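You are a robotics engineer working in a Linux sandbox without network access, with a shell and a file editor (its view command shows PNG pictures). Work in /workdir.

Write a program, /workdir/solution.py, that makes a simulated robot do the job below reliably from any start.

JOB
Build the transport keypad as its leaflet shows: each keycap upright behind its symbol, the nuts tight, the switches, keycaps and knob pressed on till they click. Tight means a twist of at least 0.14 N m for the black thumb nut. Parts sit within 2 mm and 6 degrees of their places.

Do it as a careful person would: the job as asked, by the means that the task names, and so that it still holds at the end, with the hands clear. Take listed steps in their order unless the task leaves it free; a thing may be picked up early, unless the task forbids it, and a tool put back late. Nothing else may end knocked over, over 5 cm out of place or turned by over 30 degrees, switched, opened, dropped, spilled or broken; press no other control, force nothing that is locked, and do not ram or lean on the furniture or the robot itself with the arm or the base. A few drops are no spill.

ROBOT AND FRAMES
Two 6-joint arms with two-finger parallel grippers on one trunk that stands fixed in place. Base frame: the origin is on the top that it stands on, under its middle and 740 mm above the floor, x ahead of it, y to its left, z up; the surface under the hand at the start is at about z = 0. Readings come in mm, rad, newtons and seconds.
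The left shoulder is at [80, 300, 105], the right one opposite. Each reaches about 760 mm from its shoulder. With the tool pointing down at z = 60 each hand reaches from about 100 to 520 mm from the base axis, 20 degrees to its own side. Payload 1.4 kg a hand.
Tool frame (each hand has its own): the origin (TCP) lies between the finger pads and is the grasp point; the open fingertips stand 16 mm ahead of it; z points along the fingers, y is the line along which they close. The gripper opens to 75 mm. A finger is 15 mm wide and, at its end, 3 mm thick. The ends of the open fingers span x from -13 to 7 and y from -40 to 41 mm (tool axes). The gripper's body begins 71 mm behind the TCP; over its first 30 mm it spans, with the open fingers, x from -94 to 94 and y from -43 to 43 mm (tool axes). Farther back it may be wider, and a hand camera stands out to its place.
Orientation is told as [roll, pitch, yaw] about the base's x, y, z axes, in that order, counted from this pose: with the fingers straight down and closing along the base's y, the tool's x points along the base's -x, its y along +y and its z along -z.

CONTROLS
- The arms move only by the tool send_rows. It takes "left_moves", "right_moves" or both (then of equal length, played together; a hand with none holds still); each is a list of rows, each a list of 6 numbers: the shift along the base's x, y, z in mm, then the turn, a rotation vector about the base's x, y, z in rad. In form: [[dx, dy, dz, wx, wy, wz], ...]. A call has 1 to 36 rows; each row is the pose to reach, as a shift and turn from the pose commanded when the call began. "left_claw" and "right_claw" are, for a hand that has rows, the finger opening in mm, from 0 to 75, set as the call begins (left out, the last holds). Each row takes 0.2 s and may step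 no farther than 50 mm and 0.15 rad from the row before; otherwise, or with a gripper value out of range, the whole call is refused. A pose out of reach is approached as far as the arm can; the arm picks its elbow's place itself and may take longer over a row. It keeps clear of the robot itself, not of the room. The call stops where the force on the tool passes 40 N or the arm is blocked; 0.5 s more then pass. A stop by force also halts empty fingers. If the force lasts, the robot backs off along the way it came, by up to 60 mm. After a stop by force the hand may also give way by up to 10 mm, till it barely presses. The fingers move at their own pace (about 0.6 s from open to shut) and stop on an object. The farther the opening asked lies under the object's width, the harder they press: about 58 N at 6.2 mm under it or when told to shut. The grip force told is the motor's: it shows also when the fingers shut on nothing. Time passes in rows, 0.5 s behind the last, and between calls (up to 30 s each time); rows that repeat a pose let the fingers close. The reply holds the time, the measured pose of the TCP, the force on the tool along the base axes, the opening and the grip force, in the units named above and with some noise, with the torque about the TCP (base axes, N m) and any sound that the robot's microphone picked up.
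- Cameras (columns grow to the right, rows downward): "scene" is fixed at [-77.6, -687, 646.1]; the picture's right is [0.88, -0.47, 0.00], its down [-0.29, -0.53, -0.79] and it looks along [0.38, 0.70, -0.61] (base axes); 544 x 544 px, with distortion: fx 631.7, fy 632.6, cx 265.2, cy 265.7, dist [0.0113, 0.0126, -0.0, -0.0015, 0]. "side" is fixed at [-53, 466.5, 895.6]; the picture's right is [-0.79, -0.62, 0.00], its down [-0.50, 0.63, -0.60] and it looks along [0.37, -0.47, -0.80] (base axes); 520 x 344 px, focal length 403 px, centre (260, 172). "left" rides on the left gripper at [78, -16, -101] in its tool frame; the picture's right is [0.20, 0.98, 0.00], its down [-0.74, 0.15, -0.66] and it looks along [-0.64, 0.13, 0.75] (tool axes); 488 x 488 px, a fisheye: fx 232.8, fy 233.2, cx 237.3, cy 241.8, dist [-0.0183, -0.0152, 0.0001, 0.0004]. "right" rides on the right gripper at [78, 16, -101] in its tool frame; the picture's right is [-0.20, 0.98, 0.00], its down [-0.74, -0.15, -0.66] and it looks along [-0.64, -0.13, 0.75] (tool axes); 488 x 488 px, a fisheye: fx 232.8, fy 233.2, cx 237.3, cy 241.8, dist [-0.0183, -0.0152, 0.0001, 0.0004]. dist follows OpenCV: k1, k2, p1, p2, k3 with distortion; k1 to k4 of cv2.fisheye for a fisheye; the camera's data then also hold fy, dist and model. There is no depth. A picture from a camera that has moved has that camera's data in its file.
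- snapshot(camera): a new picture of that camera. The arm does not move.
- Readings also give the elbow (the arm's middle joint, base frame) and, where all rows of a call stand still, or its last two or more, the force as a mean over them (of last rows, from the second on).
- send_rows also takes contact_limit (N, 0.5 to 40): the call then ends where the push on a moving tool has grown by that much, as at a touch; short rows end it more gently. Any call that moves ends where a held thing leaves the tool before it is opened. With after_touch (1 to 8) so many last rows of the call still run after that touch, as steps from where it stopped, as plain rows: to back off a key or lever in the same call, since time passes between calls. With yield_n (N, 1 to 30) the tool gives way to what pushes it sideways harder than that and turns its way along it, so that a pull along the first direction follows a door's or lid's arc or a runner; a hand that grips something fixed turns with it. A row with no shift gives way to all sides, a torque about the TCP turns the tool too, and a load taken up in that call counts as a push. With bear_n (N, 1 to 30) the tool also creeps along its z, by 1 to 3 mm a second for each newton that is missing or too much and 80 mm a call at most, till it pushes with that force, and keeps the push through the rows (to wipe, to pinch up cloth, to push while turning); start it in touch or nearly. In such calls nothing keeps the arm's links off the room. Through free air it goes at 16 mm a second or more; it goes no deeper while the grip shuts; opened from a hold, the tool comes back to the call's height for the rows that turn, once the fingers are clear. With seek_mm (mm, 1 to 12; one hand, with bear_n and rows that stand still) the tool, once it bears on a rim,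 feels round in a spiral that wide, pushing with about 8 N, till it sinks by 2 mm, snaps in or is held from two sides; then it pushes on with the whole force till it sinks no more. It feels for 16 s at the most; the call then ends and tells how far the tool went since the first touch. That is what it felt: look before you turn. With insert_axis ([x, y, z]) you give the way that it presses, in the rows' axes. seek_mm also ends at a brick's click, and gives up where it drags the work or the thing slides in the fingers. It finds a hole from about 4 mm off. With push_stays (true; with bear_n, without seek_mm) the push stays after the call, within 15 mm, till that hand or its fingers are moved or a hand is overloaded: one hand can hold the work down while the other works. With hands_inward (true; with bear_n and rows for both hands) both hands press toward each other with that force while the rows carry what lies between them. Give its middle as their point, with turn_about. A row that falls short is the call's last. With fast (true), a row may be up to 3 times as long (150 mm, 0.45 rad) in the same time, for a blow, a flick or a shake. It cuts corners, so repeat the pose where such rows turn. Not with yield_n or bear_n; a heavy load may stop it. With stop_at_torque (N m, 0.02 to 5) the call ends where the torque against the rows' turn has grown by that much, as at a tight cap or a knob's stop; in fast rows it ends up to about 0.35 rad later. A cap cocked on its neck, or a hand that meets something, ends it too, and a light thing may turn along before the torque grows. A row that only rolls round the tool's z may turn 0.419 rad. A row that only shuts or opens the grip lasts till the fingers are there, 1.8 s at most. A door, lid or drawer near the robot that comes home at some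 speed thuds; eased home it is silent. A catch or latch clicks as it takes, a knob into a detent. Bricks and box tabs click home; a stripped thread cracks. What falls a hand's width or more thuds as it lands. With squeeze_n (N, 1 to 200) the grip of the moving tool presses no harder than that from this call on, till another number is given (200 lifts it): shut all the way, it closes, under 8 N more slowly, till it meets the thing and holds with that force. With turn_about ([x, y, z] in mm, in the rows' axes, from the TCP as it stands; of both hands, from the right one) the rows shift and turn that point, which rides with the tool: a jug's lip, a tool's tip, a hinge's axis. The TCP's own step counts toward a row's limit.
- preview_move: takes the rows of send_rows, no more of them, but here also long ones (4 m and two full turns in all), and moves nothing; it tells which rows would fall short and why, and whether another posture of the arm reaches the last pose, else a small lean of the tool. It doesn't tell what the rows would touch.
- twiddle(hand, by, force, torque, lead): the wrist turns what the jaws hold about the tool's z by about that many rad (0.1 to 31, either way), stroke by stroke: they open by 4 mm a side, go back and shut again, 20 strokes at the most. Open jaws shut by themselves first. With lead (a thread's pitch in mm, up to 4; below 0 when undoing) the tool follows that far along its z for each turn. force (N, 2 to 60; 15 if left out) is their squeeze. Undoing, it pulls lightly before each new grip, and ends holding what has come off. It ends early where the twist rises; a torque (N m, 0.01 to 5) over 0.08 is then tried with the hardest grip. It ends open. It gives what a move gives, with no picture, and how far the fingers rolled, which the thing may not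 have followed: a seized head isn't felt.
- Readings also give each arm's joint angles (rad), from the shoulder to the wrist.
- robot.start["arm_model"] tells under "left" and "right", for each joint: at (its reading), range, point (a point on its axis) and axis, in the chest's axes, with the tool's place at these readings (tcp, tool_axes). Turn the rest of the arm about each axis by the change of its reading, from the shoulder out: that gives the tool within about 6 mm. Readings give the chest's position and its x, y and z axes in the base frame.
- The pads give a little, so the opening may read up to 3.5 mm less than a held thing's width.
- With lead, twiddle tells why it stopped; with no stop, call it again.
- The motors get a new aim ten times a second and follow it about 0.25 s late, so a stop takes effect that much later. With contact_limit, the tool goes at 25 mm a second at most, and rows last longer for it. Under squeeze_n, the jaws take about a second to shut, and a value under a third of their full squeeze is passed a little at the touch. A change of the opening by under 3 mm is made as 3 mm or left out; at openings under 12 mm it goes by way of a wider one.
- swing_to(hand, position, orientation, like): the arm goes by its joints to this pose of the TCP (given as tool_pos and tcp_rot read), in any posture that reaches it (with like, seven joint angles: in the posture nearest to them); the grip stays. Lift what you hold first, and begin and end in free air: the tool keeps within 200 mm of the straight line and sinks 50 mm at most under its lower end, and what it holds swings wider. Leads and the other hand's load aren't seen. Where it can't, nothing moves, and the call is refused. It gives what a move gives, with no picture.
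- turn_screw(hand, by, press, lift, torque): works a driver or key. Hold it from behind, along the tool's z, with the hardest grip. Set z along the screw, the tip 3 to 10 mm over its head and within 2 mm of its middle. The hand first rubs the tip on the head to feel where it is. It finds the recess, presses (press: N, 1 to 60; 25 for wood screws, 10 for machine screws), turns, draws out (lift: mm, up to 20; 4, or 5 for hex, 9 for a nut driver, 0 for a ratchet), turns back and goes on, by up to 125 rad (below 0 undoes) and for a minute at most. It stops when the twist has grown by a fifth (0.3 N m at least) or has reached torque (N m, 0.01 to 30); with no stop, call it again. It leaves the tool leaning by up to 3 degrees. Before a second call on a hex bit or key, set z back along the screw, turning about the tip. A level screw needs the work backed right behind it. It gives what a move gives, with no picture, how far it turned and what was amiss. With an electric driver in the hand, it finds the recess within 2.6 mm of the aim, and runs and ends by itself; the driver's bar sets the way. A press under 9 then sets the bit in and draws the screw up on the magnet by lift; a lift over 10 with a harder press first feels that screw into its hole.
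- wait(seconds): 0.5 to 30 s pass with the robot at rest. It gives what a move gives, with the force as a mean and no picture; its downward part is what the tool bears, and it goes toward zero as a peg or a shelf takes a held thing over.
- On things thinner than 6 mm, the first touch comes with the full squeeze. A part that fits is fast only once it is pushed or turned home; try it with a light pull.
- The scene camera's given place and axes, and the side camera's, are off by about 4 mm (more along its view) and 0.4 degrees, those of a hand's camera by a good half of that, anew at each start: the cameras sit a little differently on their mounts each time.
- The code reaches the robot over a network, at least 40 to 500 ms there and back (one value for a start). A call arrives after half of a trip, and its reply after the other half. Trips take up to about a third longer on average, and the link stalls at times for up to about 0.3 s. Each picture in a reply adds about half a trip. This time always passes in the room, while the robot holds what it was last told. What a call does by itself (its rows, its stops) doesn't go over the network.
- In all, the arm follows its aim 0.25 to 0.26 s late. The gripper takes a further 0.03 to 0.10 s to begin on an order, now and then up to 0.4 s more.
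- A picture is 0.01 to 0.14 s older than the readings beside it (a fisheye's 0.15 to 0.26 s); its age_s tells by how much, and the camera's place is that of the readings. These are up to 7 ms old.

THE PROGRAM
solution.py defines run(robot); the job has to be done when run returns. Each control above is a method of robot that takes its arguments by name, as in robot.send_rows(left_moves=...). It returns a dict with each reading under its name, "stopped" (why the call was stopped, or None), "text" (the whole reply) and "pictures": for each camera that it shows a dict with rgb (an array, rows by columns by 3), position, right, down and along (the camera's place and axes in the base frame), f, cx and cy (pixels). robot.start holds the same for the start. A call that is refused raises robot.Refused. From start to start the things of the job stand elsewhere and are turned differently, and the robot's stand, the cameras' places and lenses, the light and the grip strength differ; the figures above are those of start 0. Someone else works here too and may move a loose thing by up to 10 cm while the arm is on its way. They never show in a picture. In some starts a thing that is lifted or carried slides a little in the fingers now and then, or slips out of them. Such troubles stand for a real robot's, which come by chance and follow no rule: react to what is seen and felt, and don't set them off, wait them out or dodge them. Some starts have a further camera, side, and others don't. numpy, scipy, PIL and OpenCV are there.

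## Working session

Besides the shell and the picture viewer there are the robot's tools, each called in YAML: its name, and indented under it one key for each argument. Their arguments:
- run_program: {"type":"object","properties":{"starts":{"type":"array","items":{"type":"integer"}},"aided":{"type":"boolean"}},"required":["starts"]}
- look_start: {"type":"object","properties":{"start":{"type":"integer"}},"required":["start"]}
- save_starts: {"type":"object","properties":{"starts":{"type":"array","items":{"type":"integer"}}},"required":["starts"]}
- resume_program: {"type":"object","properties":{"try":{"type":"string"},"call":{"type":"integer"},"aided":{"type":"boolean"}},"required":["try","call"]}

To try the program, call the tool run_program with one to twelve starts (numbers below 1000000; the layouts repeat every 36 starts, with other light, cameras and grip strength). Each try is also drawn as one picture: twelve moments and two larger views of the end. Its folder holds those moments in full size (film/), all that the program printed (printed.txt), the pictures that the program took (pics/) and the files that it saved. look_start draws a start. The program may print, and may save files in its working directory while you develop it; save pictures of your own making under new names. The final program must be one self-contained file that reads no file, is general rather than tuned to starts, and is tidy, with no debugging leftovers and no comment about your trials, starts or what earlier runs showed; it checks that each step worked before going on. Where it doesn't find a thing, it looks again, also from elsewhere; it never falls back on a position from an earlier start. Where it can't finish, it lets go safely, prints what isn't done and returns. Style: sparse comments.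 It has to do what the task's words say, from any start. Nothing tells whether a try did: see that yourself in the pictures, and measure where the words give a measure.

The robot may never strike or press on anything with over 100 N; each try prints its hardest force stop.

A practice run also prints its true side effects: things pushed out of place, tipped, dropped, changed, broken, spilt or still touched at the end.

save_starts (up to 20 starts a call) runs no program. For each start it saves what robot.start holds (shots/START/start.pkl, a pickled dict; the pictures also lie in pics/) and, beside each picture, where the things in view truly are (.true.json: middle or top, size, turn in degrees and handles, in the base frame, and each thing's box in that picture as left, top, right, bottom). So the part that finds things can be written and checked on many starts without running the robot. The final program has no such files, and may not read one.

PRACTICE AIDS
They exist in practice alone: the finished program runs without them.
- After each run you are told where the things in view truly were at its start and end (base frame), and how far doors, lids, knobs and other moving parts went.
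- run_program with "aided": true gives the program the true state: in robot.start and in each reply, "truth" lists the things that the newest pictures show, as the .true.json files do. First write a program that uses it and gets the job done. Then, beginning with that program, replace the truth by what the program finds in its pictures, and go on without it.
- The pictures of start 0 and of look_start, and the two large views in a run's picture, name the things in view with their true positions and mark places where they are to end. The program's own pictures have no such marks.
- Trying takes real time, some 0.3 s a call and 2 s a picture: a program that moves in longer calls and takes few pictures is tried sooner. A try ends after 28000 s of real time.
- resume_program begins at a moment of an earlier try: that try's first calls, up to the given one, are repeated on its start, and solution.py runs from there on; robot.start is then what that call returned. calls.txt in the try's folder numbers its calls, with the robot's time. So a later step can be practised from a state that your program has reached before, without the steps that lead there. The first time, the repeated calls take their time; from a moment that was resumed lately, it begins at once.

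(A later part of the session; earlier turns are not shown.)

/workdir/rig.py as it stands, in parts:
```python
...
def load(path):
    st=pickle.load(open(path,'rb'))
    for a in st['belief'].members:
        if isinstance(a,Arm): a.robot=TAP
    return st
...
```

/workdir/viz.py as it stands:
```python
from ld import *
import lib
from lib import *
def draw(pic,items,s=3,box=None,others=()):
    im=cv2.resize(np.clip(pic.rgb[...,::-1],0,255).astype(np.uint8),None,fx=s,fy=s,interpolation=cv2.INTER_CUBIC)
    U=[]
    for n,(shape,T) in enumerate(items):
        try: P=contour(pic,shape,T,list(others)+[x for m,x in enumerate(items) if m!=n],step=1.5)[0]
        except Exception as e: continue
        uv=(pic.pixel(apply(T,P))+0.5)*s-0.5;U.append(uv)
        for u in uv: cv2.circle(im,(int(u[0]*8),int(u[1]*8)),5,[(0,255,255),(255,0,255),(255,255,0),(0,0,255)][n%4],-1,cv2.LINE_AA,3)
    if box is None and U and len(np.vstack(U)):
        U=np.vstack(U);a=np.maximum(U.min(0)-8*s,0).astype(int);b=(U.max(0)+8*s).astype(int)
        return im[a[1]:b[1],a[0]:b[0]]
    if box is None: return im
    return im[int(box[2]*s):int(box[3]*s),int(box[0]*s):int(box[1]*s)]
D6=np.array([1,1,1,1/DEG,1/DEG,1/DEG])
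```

```bash
cd /workdir; cut -c1-210 runs/012_start0/out.txt | head -n 52; echo; cut -c1-200 runs/013_start36/out.txt | grep -E "off|in hand|on base|squeeze|click|fit (switch|green|white|knob)|sound|heard" | cut -c1-175 | head -n 150
```

```text
[0 t0] /workdir/runs/012_start0
[1 t154] r send 24  [378.37 -17.91  55.69] yaw-33.7 tilt0.4 F [0.8 0.3 3.8] Tz 0.01 w 20.6 16.3
[2 t155] r send 1  [378.43 -18.04  55.62] yaw-33.6 tilt0.4 F [ 0.  -1.   1.5] Tz 0.0 w 20.6 16.2
[3 t158] r send 13 {'fast': True, 'right_claw': 31.0} [379.55 -13.24  46.98] yaw139.2 tilt2.1 F [3.1 4.7 1. ] Tz -0.02 w 30.8 0.2
[4 t158]   fit base 0.81 110 [-0.71  2.1  -0.68  0.11  0.24 -1.97] sd [1.12 1.19 0.62] 0.05s
[4 t158]   fit plate 0.88 217 [-0.16  2.75  0.38 -0.73 -0.1  -0.12] sd [0.24 0.21 0.43] 0.04s
[4 t158]   fit nut 0.71 38 [ 0.45  0.71 -1.66 -0.35  0.21 -0.17] sd [0.18 0.25 2.27] 0.02s
[4 t158] nut [-114.9     0.09   30.88] base [268.96 -16.39  -0.04  -0.02  -0.01 177.96]
[5 t160] r send 1  [384.62 -16.67  53.24] yaw138.9 tilt0.5 F [4.1 4.2 0.6] Tz 0.0 w 30.8 0.0
[6 t160] r send 1  [385.32 -20.79  53.84] yaw138.4 tilt0.2 F [ 0.2 -0.9 -0.7] Tz 0.03 w 30.8 0.0
[7 t162] r send 4 {'squeeze_n': 12, 'right_claw': 0.0} [384.31 -22.09  53.52] yaw138.4 tilt0.3 F [ 0.61  0.93 -0.09] Tz -0.03 w 21.0 12.6
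[8 t164] r send 5 {'fast': True, 'stop_at_torque': 0.2} [381.31 -23.57  53.62] yaw69.9 tilt1.3 F [-6.7 -5.1 -0.1] Tz 0.03 w 21.0 12.7
[9 t166] r send 9 {'fast': True, 'stop_at_torque': 0.2} [381.58 -18.21  53.08] yaw-61.4 tilt2.1 F [4.  3.1 1.8] Tz 0.08 w 21.0 13.0
[9 t166] stroke 0 [ 2.38 -2.2  32.09] turned 3.49
[10 t167] r send 1  [381.16 -18.43  53.02] yaw-61.3 tilt2.2 F [ 2.4  3.2 -0.1] Tz 0.02 w 21.0 13.0
[11 t170] r send 13 {'fast': True, 'right_claw': 31.0} [387.83  -7.23  55.26] yaw138.2 tilt3.4 F [0.7 3.9 1.4] Tz -0.09 w 30.8 0.0
[12 t171] r send 1  [387.12 -16.11  55.15] yaw138.5 tilt2.1 F [3.1 6.5 2.1] Tz -0.03 w 30.8 0.0
[13 t172] r send 1  [386.43 -17.31  54.65] yaw138.6 tilt1.4 F [0.9 5.5 3.5] Tz -0.01 w 30.8 0.1
[14 t175] r send 4 {'squeeze_n': 12, 'right_claw': 0.0} [385.22 -27.41  53.33] yaw138.4 tilt1.1 F [-0.3   2.3   1.11] Tz 0.0 w 0.0 0.1
[15 t176] r send 5 {'fast': True, 'stop_at_torque': 0.2} [392.4  -29.49  53.11] yaw69.3 tilt1.6 F [-0.2  0.9  2. ] Tz 0.06 w 0.0 0.0
[16 t179] r send 9 {'fast': True, 'stop_at_torque': 0.2} [396.54 -39.32  48.33] yaw-63.8 tilt5.4 F [4.6 0.9 1.7] Tz 0.03 w 0.0 0.0
[16 t179] stroke 1 [-13.33  18.37  27.35] turned 3.53
[17 t180] r send 1  [396.65 -39.84  48.36] yaw-64.0 tilt7.0 F [3.7 1.9 0.4] Tz -0.01 w 0.0 0.1
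[18 t183] r send 13 {'fast': True, 'right_claw': 31.0} [374.06 -25.59  48.91] yaw138.1 tilt1.2 F [-0.6  0.4 -0.3] Tz -0.01 w 31.1 0.0
[19 t183]   fit base 0.21 27 [ 0.82  0.86 -0.02  0.05 -0.05 -0.61] sd [1.21 1.28 0.75] 0.05s
[19 t183]   fit plate 0.23 43 [ 2.3   1.99  0.94 -0.01 -0.13  0.95] sd [1.18 1.26 0.76] 0.05s
[19 t183]   fit nut 0.05 2 [ 0.53  1.64 -0.26  0.03 -0.02 -0.4 ] sd [1.18 1.67 1.32] 0.03s
[19 t183] nut [-114.9     0.09   30.88] base [268.96 -16.39  -0.04  -0.02  -0.01 177.96]
[20 t184] r send 1  [380.17 -18.18  55.9 ] yaw139.0 tilt1.0 F [-3.2 -3.7 -1.6] Tz -0.04 w 31.1 0.0
[21 t185] r send 1  [383.17 -18.07  54.37] yaw138.5 tilt0.7 F [-4.6 -3.3 -1.2] Tz -0.02 w 31.1 0.1
[22 t188] r send 4 {'squeeze_n': 12, 'right_claw': 0.0} [384.59 -20.28  52.25] yaw138.3 tilt0.2 F [-0.69 -0.52 -0.21] Tz 0.04 w 0.0 33.7
[23 t190] r send 5 {'fast': True, 'stop_at_torque': 0.2} [384.36 -19.7   51.1 ] yaw69.6 tilt0.4 F [-5.7 -5.  -1.7] Tz 0.02 w 0.0 33.3
[24 t192] r send 9 {'fast': True, 'stop_at_torque': 0.2} [384.96 -20.54  47.2 ] yaw-62.3 tilt0.6 F [-0.3 -0.6 -0.6] Tz 0.01 w 0.0 33.3
[24 t192] stroke 2 [-1.08  0.02 26.22] turned 3.50
[25 t193] r send 1  [384.67 -20.95  46.56] yaw-62.2 tilt0.7 F [ 1.3 -0.2  0.4] Tz 0.01 w 0.0 33.4
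[26 t196] r send 13 {'fast': True, 'right_claw': 31.0} [383.82 -20.78  52.44] yaw137.9 tilt0.9 F [2.2 1.4 0.4] Tz 0.01 w 31.1 0.0
[27 t199] r send 4 {'squeeze_n': 12, 'right_claw': 0.0} [384.73 -21.73  53.07] yaw138.2 tilt0.7 F [-0.52 -0.31 -0.42] Tz 0.01 w 0.0 0.1
[28 t201] r send 5 {'fast': True, 'stop_at_torque': 0.2} [381.08 -16.38  53.95] yaw70.1 tilt0.5 F [-3.9 -4.8 -1.9] Tz 0.06 w 0.0 0.0
[29 t203] r send 9 {'fast': True, 'stop_at_torque': 0.2} [382.98 -20.45  50.07] yaw-62.2 tilt0.2 F [3.2 2.2 0.3] Tz 0.01 w 0.0 0.0
[29 t203] stroke 3 [ 0.91  0.   29.09] turned 3.50
[30 t204] r send 1  [382.74 -20.48  49.79] yaw-62.1 tilt0.2 F [ 2.5  0.7 -0.4] Tz -0.03 w 0.0 0.0
[31 t208] r send 13 {'fast': True, 'right_claw': 31.0} [383.92 -20.88  51.54] yaw138.2 tilt1.1 F [0.9 1.6 0.6] Tz -0.03 w 31.1 0.0
[32 t208]   fit base 0.18 28 [-0.24  1.04  0.74  0.   -0.23  0.17] sd [1.59 1.64 0.85] 0.06s
[32 t208]   fit plate 0.19 40 [ 2.34  1.79  0.3   0.05 -0.04  1.09] sd [1.57 1.62 0.85] 0.05s
[32 t208]   fit nut 0.11 5 [ 0.07 -3.22  0.92 -0.05  0.03  0.83] sd [1.57 2.27 1.71] 0.03s
[32 t208] nut [-114.9     0.09   30.88] base [268.96 -16.39  -0.04  -0.02  -0.01 177.96]
[33 t211] r send 4 {'squeeze_n': 12, 'right_claw': 0.0} [385.1  -21.67  52.89] yaw138.1 tilt0.6 F [-0.42 -0.34 -0.33] Tz -0.01 w 0.0 32.8
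[34 t213] r send 5 {'fast': True, 'stop_at_torque': 0.2} [382.9  -18.47  54.68] yaw70.0 tilt0.3 F [-5.6 -3.7 -2.8] Tz 0.04 w 0.0 33.5
[35 t215] r send 9 {'fast': True, 'stop_at_torque': 0.2} [383.77 -19.35  49.06] yaw-62.2 tilt0.1 F [ 0.2 -1.1 -0.3] Tz 0.09 w 0.0 33.0
[35 t215] stroke 4 [ 0.15 -1.13 28.08] turned 3.50
[36 t216] r send 1  [383.4  -19.32  48.53] yaw-62.1 tilt0.2 F [0.7 1.2 0.3] Tz -0.01 w 0.0 33.2
[37 t219] r send 13 {'fast': True, 'right_claw': 31.0} [382.83 -21.09  51.44] yaw138.1 tilt0.9 F [-2.8 -2.3 -0.3] Tz 0.02 w 31.1 0.0

[2 t122]   fit switch 0.69 79 [ 0.21 -0.91 -0.08 -0.14 -0.07  0.09] sd [0.73 0.66 0.68] 0.03s
[10 t128]   fit switch 0.62 78 [-0.04 -0.13  0.11  0.04 -0.05 -0.03] sd [0.58 0.32 0.59] 0.04s
[11 t131] l send 6 {'squeeze_n': 40, 'left_claw': 0.0} [292.97 349.71  30.71] yaw-0.1 tilt0.2 F [ 0.12  0.27 -0.01] Tz 0.02 w 13.0 34.6
[11 t131] in hand [-2.08  0.68 -0.7   0.05  0.19 -0.01]
[13 t136]   fit switch 0.55 43 [ 0.02  0.27  0.03  0.09 -0.03 -0.16] sd [0.62 0.62 0.54] 0.03s
[13 t136] in hand [-2.05  0.25 -0.67  0.08 -0.03 -0.13]
[20 t141]    off [-0.99 -0.59  5.06  0.1   0.17  0.16] aim z 5.1
[21 t142]    off [-0.   -0.17  3.78  0.03 -0.02 -0.15] aim z 2.6
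[22 t143]    off [ 0.01 -0.37  3.35 -0.09 -0.02 -0.08] aim z 0.1
[23 t144]    off [-0.13 -0.7   3.71 -0.74 -0.52 -0.04] aim z -2.4
[24 t144]    off [-0.51 -0.14  2.51 -0.39 -0.36 -0.13] aim z -4.9
[25 t145]    off [ 0.01  0.25  2.21 -0.21 -0.14 -0.2 ] aim z -7.4
[26 t145]   fit switch 0.55 37 [-0.16 -0.11  0.04 -0.02 -0.12  0.05] sd [0.32 0.21 0.47] 0.02s
[27 t146]    off [ 0.12 -0.16  2.37 -0.33 -0.35 -0.15] aim z -12.4
[28 t147]    off [-0.27 -0.89  2.04 -0.51  0.05  0.17] aim z -17.4
[29 t148]    off [-0.13 -0.99  1.51 -0.33  0.05  0.13] aim z -22.4
[30 t148] l send 1  [311.58 -14.54  45.37] yaw-0.2 tilt0.4 F [ 0.7 -0.9 12.1] Tz 0.02 w 13.0 34.2 heard: snap
[30 t148]    off [-0.39 -0.81  0.76 -0.32  0.06  0.04] aim z -27.4
[31 t149]    off [-0.56 -0.95  0.34 -0.32  0.17  0.03] aim z -32.4
[32 t150]    off [-0.21 -0.49  0.25 -0.2   0.05  0.03] aim z -37.4
[33 t151]    off [-0.46 -0.81  0.24 -0.31  0.06  0.05] aim z -42.4
[34 t151]    off [-0.53 -0.85  0.39 -0.51 -0.13  0.06] aim z -47.4
[35 t152]    off [-0.27 -0.82  0.1  -0.63 -0.24  0.02] aim z -52.4
[36 t154]    off [ 0.82  0.44  6.77  1.12  0.39 -0.  ]
[40 t157]   fit switch 0.80 81 [-0.21  0.06  1.46 -0.78  0.25 -0.3 ] sd [1.01 1.01 3.  ] 0.03s
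[40 t157] on base switch [-0.21  0.05  1.45 -0.75  0.25 -0.3 ]
[42 t161]   fit switch 0.66 76 [ 0.43  0.04  0.22 -0.01 -0.09  0.27] sd [0.59 0.49 0.52] 0.03s
[47 t165]   fit switch 0.59 74 [-0.12  0.12 -0.03  0.01  0.   -0.1 ] sd [0.44 0.34 0.54] 0.02s
[48 t168] l send 6 {'squeeze_n': 40, 'left_claw': 0.0} [292.14 293.96  30.43] yaw-0.6 tilt0.2 F [-0.27  0.02  0.06] Tz 0.0 w 13.0 38.3
[48 t168] in hand [-1.28  0.03  0.58  0.23  0.04  0.23]
[50 t172]   fit switch 0.54 40 [-0.24  0.02 -0.03 -0.13 -0.13  0.1 ] sd [0.62 0.61 0.54] 0.04s
[50 t172] in hand [-1.5   0.02  0.55 -0.12 -0.12  0.09]
[56 t177]    off [-0.13  0.06  6.73  0.02  0.09 -0.07] aim z 4.7
[57 t178]    off [-0.27 -0.3   6.79 -0.09  0.03 -0.15] aim z 2.2
[58 t178]    off [-0.16 -0.17  6.9  -0.35 -0.21 -0.07] aim z -0.3
[59 t179]    off [-0.45 -0.04  6.67 -0.33 -0.11 -0.07] aim z -2.8
[60 t179]   fit switch 0.62 45 [ 0.14  0.02  0.07 -0.06 -0.18  0.05] sd [0.32 0.2  0.47] 0.04s
[61 t180]    off [-0.47  0.05  6.55 -0.68 -0.46  0.06] aim z -7.8
[62 t181]    off [-0.64 -0.12  6.09 -0.49 -0.43 -0.  ] aim z -12.8
[63 t182]    off [-0.31 -0.15  4.84 -0.45 -0.13  0.09] aim z -17.8
[64 t182] l send 1  [287.78 -13.15  45.41] yaw-0.3 tilt0.6 F [-0.1 -0.5 11.3] Tz 0.01 w 13.0 38.0 heard: snap
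[64 t182]    off [-0.53  0.32  1.02 -0.04  0.31  0.11] aim z -22.8
[65 t183]    off [-1.18 -0.06  0.98 -0.27  0.21  0.18] aim z -27.8
[66 t184]    off [-1.39 -0.32  0.85 -0.31  0.07  0.02] aim z -32.8
[67 t185]    off [-1.29 -0.42  0.47 -0.41 -0.13  0.03] aim z -37.8
[68 t186]    off [-1.35 -0.52  0.36 -0.5  -0.14  0.03] aim z -42.8
[69 t186]    off [-1.48 -0.49  0.07 -0.4  -0.08  0.04] aim z -47.8
[70 t187]    off [-1.35 -0.59 -0.1  -0.49 -0.09  0.03] aim z -52.8
[71 t188]    off [-0.99  0.01  2.16  1.51  0.52  0.01]
[75 t192]   fit switch 0.79 77 [-1.06 -0.6   2.58 -0.24 -0.23 -1.06] sd [1.01 1.01 3.  ] 0.03s
[75 t192] on base switch [-1.03 -0.58  2.57 -0.23 -0.22 -1.06]
[77 t196]   fit switch 0.65 76 [ 0.61 -0.68  0.14 -0.07 -0.1   0.47] sd [0.56 0.5  0.49] 0.02s
[80 t198]   fit switch 0.67 84 [-0.39 -0.37 -0.43  0.01  0.03  0.21] sd [0.39 0.33 0.53] 0.04s
[81 t201] l send 6 {'squeeze_n': 40, 'left_claw': 0.0} [291.16 238.42  29.15] yaw0.2 tilt0.1 F [-0.43  0.22  0.25] Tz 0.01 w 13.0 39.4
[81 t201] in hand [-0.32  0.13  0.35  0.1   0.01  0.11]
[83 t204]   fit switch 0.59 35 [ 0.25  0.07  0.12 -0.1  -0.04  0.07] sd [0.61 0.61 0.54] 0.03s
[83 t204] in hand [-0.09  0.07  0.46 -0.09 -0.03  0.07]
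[89 t209]    off [ 0.54  0.31  4.91  0.32 -0.08 -0.01] aim z 5.1
[90 t210]    off [ 0.01  0.16  2.96 -0.02 -0.14  0.08] aim z 2.6
[91 t211]    off [-0.43 -0.05  2.65 -0.01 -0.09  0.01] aim z 0.1
[92 t212]    off [ 0.67  0.57  2.37 -0.12 -0.15  0.14] aim z -2.4
[93 t212]    off [-0.16  0.04  2.37 -0.23 -0.14 -0.  ] aim z -4.9
[94 t213]    off [-0.56 -0.05  2.18 -0.35  0.13 -0.05] aim z -7.4
[95 t213]   fit switch 0.62 36 [-0.43  0.01 -0.01  0.   -0.15 -0.02] sd [0.33 0.21 0.46] 0.04s
[96 t214]    off [-0.4  -0.2   2.08 -0.38 -0.16 -0.02] aim z -12.4
[97 t215] l send 1  [263.25 -13.38  43.88] yaw-0.4 tilt0.2 F [-1.8  2.6  7.3] Tz -0.04 w 13.0 39.7 heard: snap
[97 t215]    off [-0.65 -0.46  0.9  -0.3  -0.24 -0.1 ] aim z -17.4
[98 t216]    off [-0.99 -0.81  0.76 -0.46 -0.09 -0.03] aim z -22.4
[99 t216]    off [-0.91 -0.83  0.56 -0.46 -0.09 -0.03] aim z -27.4
[100 t217]    off [-1.25 -0.44  0.47 -0.51  0.08 -0.07] aim z -32.4
[101 t218]    off [-1.16 -0.51  0.24 -0.38  0.05 -0.04] aim z -37.4
[102 t219]    off [-1.14 -0.64  0.08 -0.43  0.01 -0.04] aim z -42.4
[103 t220]    off [-0.86 -0.99 -0.35 -0.42  0.01 -0.04] aim z -47.4
[104 t220]    off [-0.9  -1.06 -0.54 -0.42  0.01 -0.03] aim z -52.4
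[105 t222]    off [-0.32 -0.32  2.86  0.78  0.54 -0.1 ]
[109 t225]   fit switch 0.70 69 [-1.68 -0.89  4.02 -0.09 -0.46 -1.17] sd [1.01 1.01 3.  ] 0.03s
[109 t225] on base switch [-1.64 -0.87  4.   -0.09 -0.45 -1.17]
[112 t231]   fit green 0.34 23 [-0.89 -0.3  -0.5  -0.07  0.09 -0.25] sd [0.96 0.97 0.76] 0.03s
[117 t235]   fit green 0.29 17 [-1.76 -0.59 -0.34 -0.08  0.14  0.4 ] sd [1.13 0.78 0.86] 0.03s
[118 t238] r send 6 {'squeeze_n': 40, 'right_claw': 0.0} [ 254.39 -342.07   28.19] yaw-20.9 tilt0.2 F [-0.29  0.04  0.98] Tz -0.03 w 0.0 19.4
[118 t238] in hand [-1.49  0.72 -1.69  0.15  0.19 -0.23]
[120 t243]   fit green 0.21 10 [-0.98  1.21 -0.41 -0.02 -0.07 -0.15] sd [0.62 0.62 0.54] 0.03s
[120 t243]   fit switch 0.80 58 [-1.04 -0.42  1.11  0.18 -0.1   0.28] sd [0.53 0.27 0.96] 0.03s
[120 t243] in hand [-1.49  0.   -1.69  0.    0.    0.  ]
[124 t246]    off [-0.21  0.28  7.2  -0.08 -0.04  0.12] aim z 5.7
[125 t247]    off [-0.34 -0.01  6.06 -0.07 -0.04  0.05] aim z 3.2
[126 t248]    off [-0.43  0.46  4.45  0.07 -0.02  0.09] aim z 0.7
[127 t248]    off [ 0.25  0.11  2.49  0.01 -0.33 -0.06] aim z -1.8
[128 t249]    off [ 0.25  0.53  1.19  0.16 -0.3  -0.09] aim z -4.3
[129 t250]    off [-0.44  0.81  0.24  0.14  0.01  0.03] aim z -6.8
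[130 t250]   fit green 0.36 18 [-1.94 -0.15 -0.77  0.05 -0.09  0.04] sd [0.62 0.62 0.54] 0.04s
[131 t251]    off [-0.7   1.5   0.31  0.39  0.01  0.21] aim z -11.8
[132 t252]    off [-1.44  1.97 -0.36  0.62  0.3   0.34] aim z -16.8
[133 t252]    off [-0.84  1.09 -0.28  0.93  0.04  0.12] aim z -21.8
[134 t253]    off [-0.44  0.62 -0.62  0.77 -0.07 -0.1 ] aim z -26.8
[135 t254]    off [-0.15  0.69 -1.2   0.7  -0.08 -0.41] aim z -31.8
[136 t255]    off [ 0.34  0.35 -1.1   0.28  0.   -0.38] aim z -36.8
[137 t256]    off [ 0.27  0.59 -1.4   0.28  0.   -0.14] aim z -41.8
[138 t256]    off [ 0.39  0.59 -1.49 -0.03 -0.29 -0.32] aim z -46.8
[139 t257]    off [ 0.56  0.68 -1.93  0.04 -0.36 -0.13] aim z -51.8
[140 t258]    off [-0.23 -1.88  9.43 -1.61 -0.07  0.07]
[144 t262]   fit green 0.36 25 [-1.31 -0.72  0.44 -0.44  0.04 -0.18] sd [1.01 1.01 3.  ] 0.03s
[144 t262] on base green [0. 0. 0. 0. 0. 0.]
[146 t266]   fit white 0.73 41 [ 0.34 -2.78 -0.9  -0.28  0.17 -0.51] sd [0.83 0.94 0.67] 0.02s
[154 t273]   fit white 0.47 36 [ 0.35 -0.08 -0.31 -0.04  0.07  0.17] sd [0.39 0.51 0.59] 0.02s
[155 t276] r send 6 {'squeeze_n': 40, 'right_claw': 0.0} [ 311.68 -364.91   28.55] yaw-4.5 tilt0.7 F [-0.63  0.26  0.9 ] Tz 0.0 w 0.0 32.7
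[155 t276] in hand [ 1.02 -0.84 -2.06 -0.68 -0.08 -0.16]
[157 t280]   fit white 0.22 10 [ 0.99 -0.15 -0.04 -0.   -0.09  0.09] sd [0.62 0.62 0.54] 0.04s
[157 t280]   fit switch 0.83 49 [-0.09  0.09 -0.1   0.09 -0.06  0.01] sd [0.55 0.27 0.94] 0.03s
[157 t280] in hand [-0.   -0.84 -2.06  0.    0.    0.  ]
[164 t286]    off [ 0.91  0.21  5.65  0.08 -0.05 -0.21] aim z 4.8
[165 t286]    off [ 0.07 -0.03  3.31 -0.05  0.23 -0.01] aim z 2.3
[166 t287]    off [-0.34 -0.19  3.07 -0.16  0.34  0.26] aim z -0.2
[167 t288]    off [-0.55  1.17  1.98  0.32  0.35 -0.26] aim z -2.7
[168 t289]    off [-0.05  0.14 -0.16  0.2   0.23 -0.16] aim z -5.2
[169 t290]    off [-0.02  0.44 -0.22  0.2   0.12 -0.16] aim z -7.7
[170 t290]   fit white 0.25 8 [ 0.54  0.09  0.06 -0.01 -0.01  0.06] sd [0.62 0.62 0.54] 0.03s
[171 t290]    off [-0.19  0.26 -0.76  0.19  0.22  0.03] aim z -12.7
[172 t291]    off [-0.17  0.17 -0.97  0.18  0.15  0.09] aim z -17.7
[173 t292]    off [-0.15  0.17 -1.39  0.17  0.14  0.11] aim z -22.7
[174 t293]    off [-1.67 -1.58 -1.32 -0.17  0.83  0.12] aim z -27.7
[175 t294]    off [-0.73 -0.71 -1.5  -0.19  0.76  0.24] aim z -32.7
[176 t294]    off [-0.48 -0.44 -1.83 -0.07  0.71  0.18] aim z -37.7
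[177 t295]    off [-0.55 -0.47 -2.12 -0.2   0.53 -0.13] aim z -42.7
[178 t296]    off [-0.46 -0.15 -2.46 -0.08  0.53 -0.09] aim z -47.7
[179 t296]    off [-0.46 -0.16 -2.76 -0.08  0.53 -0.11] aim z -52.7
[180 t298]    off [-0.    0.04  4.89 -0.24 -2.24  0.07]
[184 t301]   fit white 0.43 31 [ 0.91 -0.55 -2.01  0.07 -0.48 -1.43] sd [1.01 1.01 3.  ] 0.03s
[184 t301] on base white [0. 0. 0. 0. 0. 0.]
[186 t306]   fit knob 0.41 31 [ 1.41  2.35  0.07 -0.06  0.01 -0.02] sd [3.19 3.16 0.93] 0.03s
[193 t311]   fit knob 0.50 34 [ 2.48  1.66 -1.38  0.13  0.24  0.05] sd [3.24 3.16 1.04] 0.03s
[194 t313] r send 6 {'squeeze_n': 40, 'right_claw': 0.0} [ 406.95 -350.45   30.43] yaw-0.1 tilt0.2 F [-0.75 -0.01 -0.01] Tz 0.03 w 31.0 36.6
[194 t313] in hand [ 1.43  1.79 -1.45 -0.04  0.2   0.11]
[196 t318]   fit knob 0.61 37 [-0.27  0.44  0.03 -0.11  0.62 -0.02] sd [0.62 0.62 0.54] 0.03s
[196 t318] in hand [ 1.24  0.41 -1.42 -0.11  0.56 -0.01]
[203 t324]    off [ 0.25 -0.14 12.73  0.07 -0.36 -0.02] aim z 10.4
[204 t325]    off [ 0.32 -0.13 12.31  0.07 -0.3   0.01] aim z 7.9
[205 t326]    off [ 0.24  0.11 12.32  0.18 -0.48  0.02] aim z 5.4
[206 t326]    off [ 0.28 -0.05 12.12  0.13 -0.47  0.03] aim z 2.9
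[207 t326]   fit knob 0.62 37 [-0.1  -0.03  0.03 -0.09  0.2  -0.02] sd [0.3  0.22 0.48] 0.03s
[208 t327]    off [ 0.24 -0.06 12.04  0.04 -0.29 -0.01] aim z -2.1
[209 t328]    off [ 0.25 -0.06 11.83  0.04 -0.29 -0.02] aim z -7.1
[210 t329]    off [-0.04  0.29 11.39  0.04 -0.17 -0.03] aim z -12.1
[211 t330]    off [ 0.35  0.26 11.2   0.04 -0.29 -0.02] aim z -17.1
[212 t330]    off [ 0.68  0.24 10.55  0.13 -0.86  0.12] aim z -22.1
[213 t331]    off [ 0.74  0.31 10.23  0.13 -0.81  0.07] aim z -27.1
[214 t332]    off [ 8.37  0.63  3.34 -0.04 -1.51 -0.  ] aim z -32.1
[215 t333]    off [ 8.38  0.84  3.33 -0.13 -0.99 -0.01] aim z -37.1
[216 t334]    off [ 8.45  1.19  2.81 -0.12 -0.54 -0.13] aim z -42.1
[217 t335]    off [ 7.92  1.5   2.09 -0.01 -0.2   0.02] aim z -47.1
```

```bash
cd /workdir; sed -n '/^\[110 /,/^\[121 /p' runs/013_start36/out.txt | cut -c1-190;  sed -n '/^\[145 /,/^\[157 /p' runs/013_start36/out.txt | cut -c1-190; python show.py -z 13 112 117 146 154 109 120
```

```text
[110 t229] l send 15  [298.32 298.14  95.05] yaw0.3 tilt2.1 F [-2.1 -0.2 -0.7] Tz 0.04 w 30.0 0.1
[110 t229] CHECKPOINT c3
[111 t231] r send 10 {'right_claw': 32.0} [ 254.86 -338.34   53.69] yaw-20.6 tilt1.0 F [0.54 0.07 0.18] Tz -0.02 w 31.5 0.0
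[112 t231]   fit green 0.34 23 [-0.89 -0.3  -0.5  -0.07  0.09 -0.25] sd [0.96 0.97 0.76] 0.03s
[113 t233] r send 5  [ 251.53 -340.01   29.62] yaw-21.2 tilt0.4 F [-0.2  1.2  1.2] Tz 0.01 w 31.5 0.1
[114 t234] r send 1  [ 252.52 -342.07   26.73] yaw-21.3 tilt0.2 F [-0.6  0.6  0. ] Tz -0.05 w 31.5 0.0
[115 t235] r send 1  [ 251.86 -342.     27.02] yaw-21.2 tilt0.1 F [ 0.8 -1.3  0.5] Tz 0.01 w 31.5 0.1
[116 t235] r send 1  [ 252.62 -341.04   26.69] yaw-21.2 tilt0.0 F [ 0.4 -0.5  0.3] Tz 0.01 w 31.5 0.1
[117 t235]   fit green 0.29 17 [-1.76 -0.59 -0.34 -0.08  0.14  0.4 ] sd [1.13 0.78 0.86] 0.03s
[118 t238] r send 6 {'squeeze_n': 40, 'right_claw': 0.0} [ 254.39 -342.07   28.19] yaw-20.9 tilt0.2 F [-0.29  0.04  0.98] Tz -0.03 w 0.0 19.4
[118 t238] in hand [-1.49  0.72 -1.69  0.15  0.19 -0.23]
[119 t243] r send 20  [313.59 -15.81  62.16] yaw-0.4 tilt0.2 F [-3.05 -2.46 -1.19] Tz -0.02 w 0.0 19.2
[120 t243]   fit green 0.21 10 [-0.98  1.21 -0.41 -0.02 -0.07 -0.15] sd [0.62 0.62 0.54] 0.03s
[120 t243]   fit base 0.92 290 [-0.06 -0.16 -0.45  0.04  0.06 -0.11] sd [0.6  0.6  0.62] 0.05s
[120 t243]   fit plate 0.96 273 [ 0.13  0.91  0.37 -0.07  0.1   0.02] sd [0.17 0.16 0.19] 0.05s
[120 t243]   fit switch 0.80 58 [-1.04 -0.42  1.11  0.18 -0.1   0.28] sd [0.53 0.27 0.96] 0.03s
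[120 t243] in hand [-1.49  0.   -1.69  0.    0.    0.  ]
[121 t244] r send 1  [311.15 -12.44  60.17] yaw-0.3 tilt0.3 F [0.2 0.3 0.1] Tz 0.0 w 0.0 19.6
[145 t266] r send 19 {'right_claw': 32.0} [ 311.9  -365.01   45.65] yaw-3.9 tilt1.8 F [ 2.11 -0.23  0.39] Tz 0.0 w 32.0 0.1
[146 t266]   fit white 0.73 41 [ 0.34 -2.78 -0.9  -0.28  0.17 -0.51] sd [0.83 0.94 0.67] 0.02s
[147 t268] r send 5  [ 312.12 -365.76   27.59] yaw-4.3 tilt1.0 F [-0.2 -0.3  0.9] Tz -0.04 w 32.0 0.1
[148 t269] r send 1  [ 310.24 -366.55   24.69] yaw-5.0 tilt0.3 F [-0.9  1.3  0. ] Tz -0.03 w 32.0 0.0
[149 t270] r send 1  [ 310.71 -366.71   26.3 ] yaw-5.0 tilt0.4 F [-1.6 -0.3 -0.1] Tz -0.01 w 32.0 0.1
[150 t270] r send 1  [ 310.95 -366.66   26.6 ] yaw-4.8 tilt0.2 F [ 2.8 -1.1  0.1] Tz 0.01 w 32.0 0.1
[151 t271] r send 1  [ 310.03 -366.13   26.21] yaw-4.8 tilt0.3 F [-0.3 -1.1  0.4] Tz 0.01 w 32.0 0.1
[152 t272] r send 1  [ 311.42 -364.94   25.8 ] yaw-4.8 tilt0.1 F [0.3 0.  0.2] Tz 0.01 w 32.0 0.2
[153 t273] r send 1  [ 311.03 -365.07   26.33] yaw-4.5 tilt0.1 F [ 0.1  0.1 -1.3] Tz 0.0 w 32.0 0.1
[154 t273]   fit white 0.47 36 [ 0.35 -0.08 -0.31 -0.04  0.07  0.17] sd [0.39 0.51 0.59] 0.02s
[155 t276] r send 6 {'squeeze_n': 40, 'right_claw': 0.0} [ 311.68 -364.91   28.55] yaw-4.5 tilt0.7 F [-0.63  0.26  0.9 ] Tz 0.0 w 0.0 32.7
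[155 t276] in hand [ 1.02 -0.84 -2.06 -0.68 -0.08 -0.16]
[156 t280] r send 19  [287.14 -11.82  66.32] yaw-0.0 tilt0.7 F [-0.91 -1.53 -0.66] Tz 0.03 w 0.0 32.6
[157 t280]   fit white 0.22 10 [ 0.99 -0.15 -0.04 -0.   -0.09  0.09] sd [0.62 0.62 0.54] 0.04s
```

View /workdir/v/a.png

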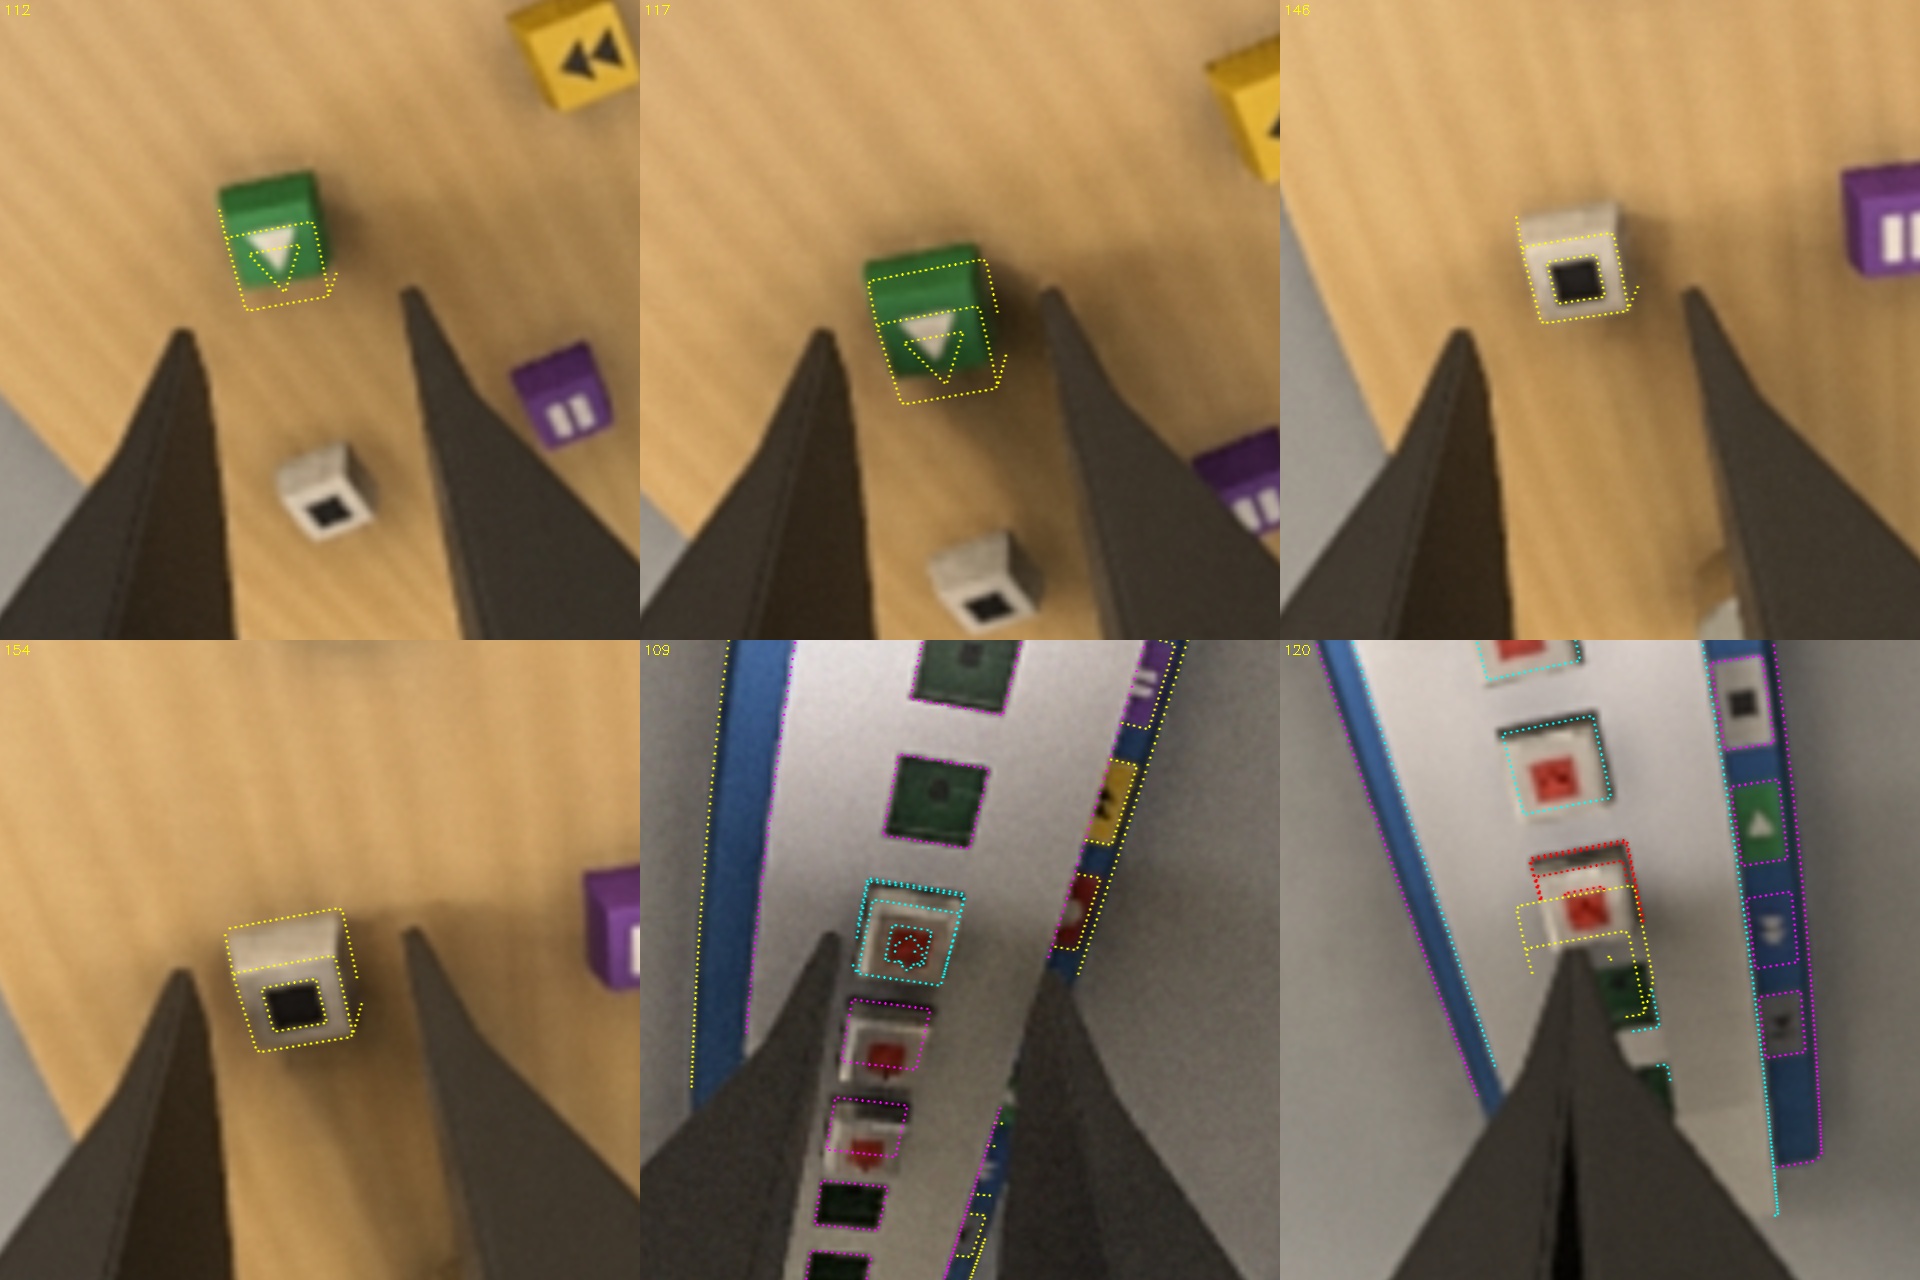

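```bash
cd /workdir; ls runs/013_start36/film; python - <<'E'
import pickle
C=pickle.load(open('/workdir/runs/013_start36/calls.pkl','rb'))
for n in (118,155,30): print(C[n][2]['text'][:1500] if n!=30 else [l for l in C[n][2]['text'].split('\n') if 'heard' in l],C[n][2].keys(),'\n')
E
tail -n 22 runs/013_start36/out.txt | cut -c1-190
```

```text
00_0s.png
01_24s.png
02_49s.png
03_67s.png
04_85s.png
05_116s.png
06_138s.png
07_172s.png
08_204s.png
09_243s.png
10_300s.png
11_341s.png
time: 238.0
left_tool_pos: [299.3, 301.2, 96.7]
left_tcp_rot: [0.07, 0.037, -0.037]
left_force: [0.0, -0.6, -0.4]
left_mean force: [0.11, -0.34, -0.24]
left_ft_torque: [0.03, -0.02, 0.01]
left_width: 30.0
left_grip_force: 0.2
left_joint angles: [0.042, 0.084, 0.0, 1.861, 1.236, 1.641, 0.007]
left_elbow: [102.0, 297.9, 368.1]
right_tool_pos: [256.2, -342.7, 34.4]
right_tcp_rot: [0.0, -0.01, -0.414]
right_force: [0.7, -0.8, 1.5]
right_mean force: [-0.29, 0.04, 0.98]
right_ft_torque: [-0.02, 0.0, -0.03]
right_width: 0.0
right_grip_force: 19.4
right_joint angles: [-0.248, -0.047, 0.0, 2.239, 0.941, 1.571, 0.166]
right_elbow: [67.1, -302.0, 369.0]
right joints allow a turn about the tool's z of: [1.92, -2.443]
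chest position: [0.0, 0.1, 104.9]
chest axes: [[1.0, 0.0, 0.0], [0.0, 1.0, 0.0], [0.0, 0.0, 1.0]] dict_keys(['stopped', 'text', 'time', 'left_tool_pos', 'left_tcp_rot', 'left_force', 'left_mean force', 'left_ft_torque', 'left_width', 'left_grip_force', 'left_joint angles', 'left_elbow', 'right_tool_pos', 'right_tcp_rot', 'right_force', 'right_mean force', 'right_ft_torque', 'right_width', 'right_grip_force', 'right_joint angles', 'right_elbow', "right joints allow a turn about the tool's z of", 'chest position', 'chest axes']) 

time: 275.5
left_tool_pos: [299.7, 301.5, 97.0]
left_tcp_rot: [0.07, 0.035, -0.035]
left_force: [-0.1, 0.4, 0.2]
left_mean force: [0.08, -0.14, -0.18]
left_ft_torque: [0.0, -0.01, 0.0]
left_width: 30.0
left_grip_force: 0.1
left_joint angles: [0.042, 0.082, 0.0, 1.859, 1.234, 1.641, 0.005]
left_elbow: [102.0, 297.9, 368.1]
right_tool_pos: [310.7, -366.0, 33.9]
right_tcp_rot: [0.003, -0.012, -0.126]
right_force: [-1.6, 0.3, 2.0]
right_mean force: [-0.63, 0.26, 0.9]
right_ft_torque: [0.02, -0.04, 0.0]
right_width: 0.0
right_grip_force: 32.7
right_joint angles: [-0.241, 0.171, 0.0, 2.007, 0.953, 1.566, -0.115]
right_elbow: [123.1, -315.0, 365.1]
right joints allow a turn about the tool's z of: [2.269, -1.92]
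chest position: [0.0, 0.1, 104.9]
chest axes: [[1.0, 0.0, 0.0], [0.0, 1.0, 0.0], [0.0, 0.0, 1.0]] dict_keys(['stopped', 'text', 'time', 'left_tool_pos', 'left_tcp_rot', 'left_force', 'left_mean force', 'left_ft_torque', 'left_width', 'left_grip_force', 'left_joint angles', 'left_elbow', 'right_tool_pos', 'right_tcp_rot', 'right_force', 'right_mean force', 'right_ft_torque', 'right_width', 'right_grip_force', 'right_joint angles', 'right_elbow', "right joints allow a turn about the tool's z of", 'chest position', 'chest axes']) 

['heard: snap'] dict_keys(['stopped', 'text', 'time', 'left_tool_pos', 'left_tcp_rot', 'left_force', 'left_ft_torque', 'left_width', 'left_grip_force', 'left_joint angles', 'left_elbow', 'right_tool_pos', 'right_tcp_rot', 'right_force', 'right_ft_torque', 'right_width', 'right_grip_force', 'right_joint angles', 'right_elbow', "left joints allow a turn about the tool's z of", 'chest position', 'chest axes', 'heard']) 

[213 t331]    off [ 0.74  0.31 10.23  0.13 -0.81  0.07] aim z -27.1
[214 t332] r send 1  [189.26  -7.12  54.63] yaw57.2 tilt2.3 F [-0.1 -0.6 19.1] Tz 0.05 w 31.2 38.2
[214 t332]    off [ 8.37  0.63  3.34 -0.04 -1.51 -0.  ] aim z -32.1
[215 t333] r send 1  [189.18  -6.81  54.63] yaw57.2 tilt1.7 F [ 0.5 -1.1 22. ] Tz 0.0 w 30.8 30.7
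[215 t333]    off [ 8.38  0.84  3.33 -0.13 -0.99 -0.01] aim z -37.1
[216 t334] r send 1  [189.01  -6.41  54.13] yaw57.0 tilt1.3 F [-0.6 -2.1 24.9] Tz 0.04 w 30.8 30.4
[216 t334]    off [ 8.45  1.19  2.81 -0.12 -0.54 -0.13] aim z -42.1
[217 t335] r send 1  [188.58  -6.61  53.41] yaw57.2 tilt1.0 F [-1.2 -1.3 25.7] Tz 0.07 w 30.8 30.8
[217 t335]    off [ 7.92  1.5   2.09 -0.01 -0.2   0.02] aim z -47.1
[218 t336] r send 1  [187.96  -8.38  50.51] yaw57.3 tilt0.4 F [-1.2 -0.5 28.1] Tz 0.0 w 30.8 31.0
[218 t336]    off [ 5.89  1.02 -0.83 -0.11  0.33  0.08] aim z -52.1
[219 t337] r send 4  [187.06  -9.82  56.62] yaw57.3 tilt1.2 F [-0.9 -1.8  2.1] Tz -0.03 w 30.8 30.8
[219 t337]    off [ 3.54  0.93  5.25 -0.27  1.97  0.11]
[220 t338] r send 1  [187.29  -9.17  56.65] yaw57.3 tilt2.8 F [-2.1 -3.   2.8] Tz -0.06 w 30.8 31.1
[221 t339] r send 3 {'right_claw': 44.0} [185.78 -11.02  53.62] yaw57.1 tilt4.0 F [-0.19 -0.18  0.65] Tz 0.0 w 43.8 0.0
[222 t340] r send 3  [184.9  -16.37  73.43] yaw56.9 tilt7.8 F [-0.44 -0.7  -0.34] Tz 0.02 w 43.8 0.1
[223 t340]   fit base 0.90 173 [0.94 0.39 0.33 0.06 0.02 0.24] sd [0.55 0.7  0.59] 0.06s
[223 t340]   fit plate 0.81 166 [ 0.32  0.48  0.14 -0.19  0.07 -0.01] sd [0.16 0.15 0.26] 0.05s
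[223 t340]   fit knob 0.24 19 [ 0.19  1.17  6.99 -0.47  0.15  0.08] sd [1.01 1.01 3.01] 0.03s
[223 t340] on base knob [0. 0. 0. 0. 0. 0.]
[224 t341] r send 2  [185.35 -18.25 100.37] yaw56.7 tilt9.7 F [-1.6 -3.9 -1.1] Tz -0.01 w 43.8 0.1
[224 t341] CHECKPOINT end
```

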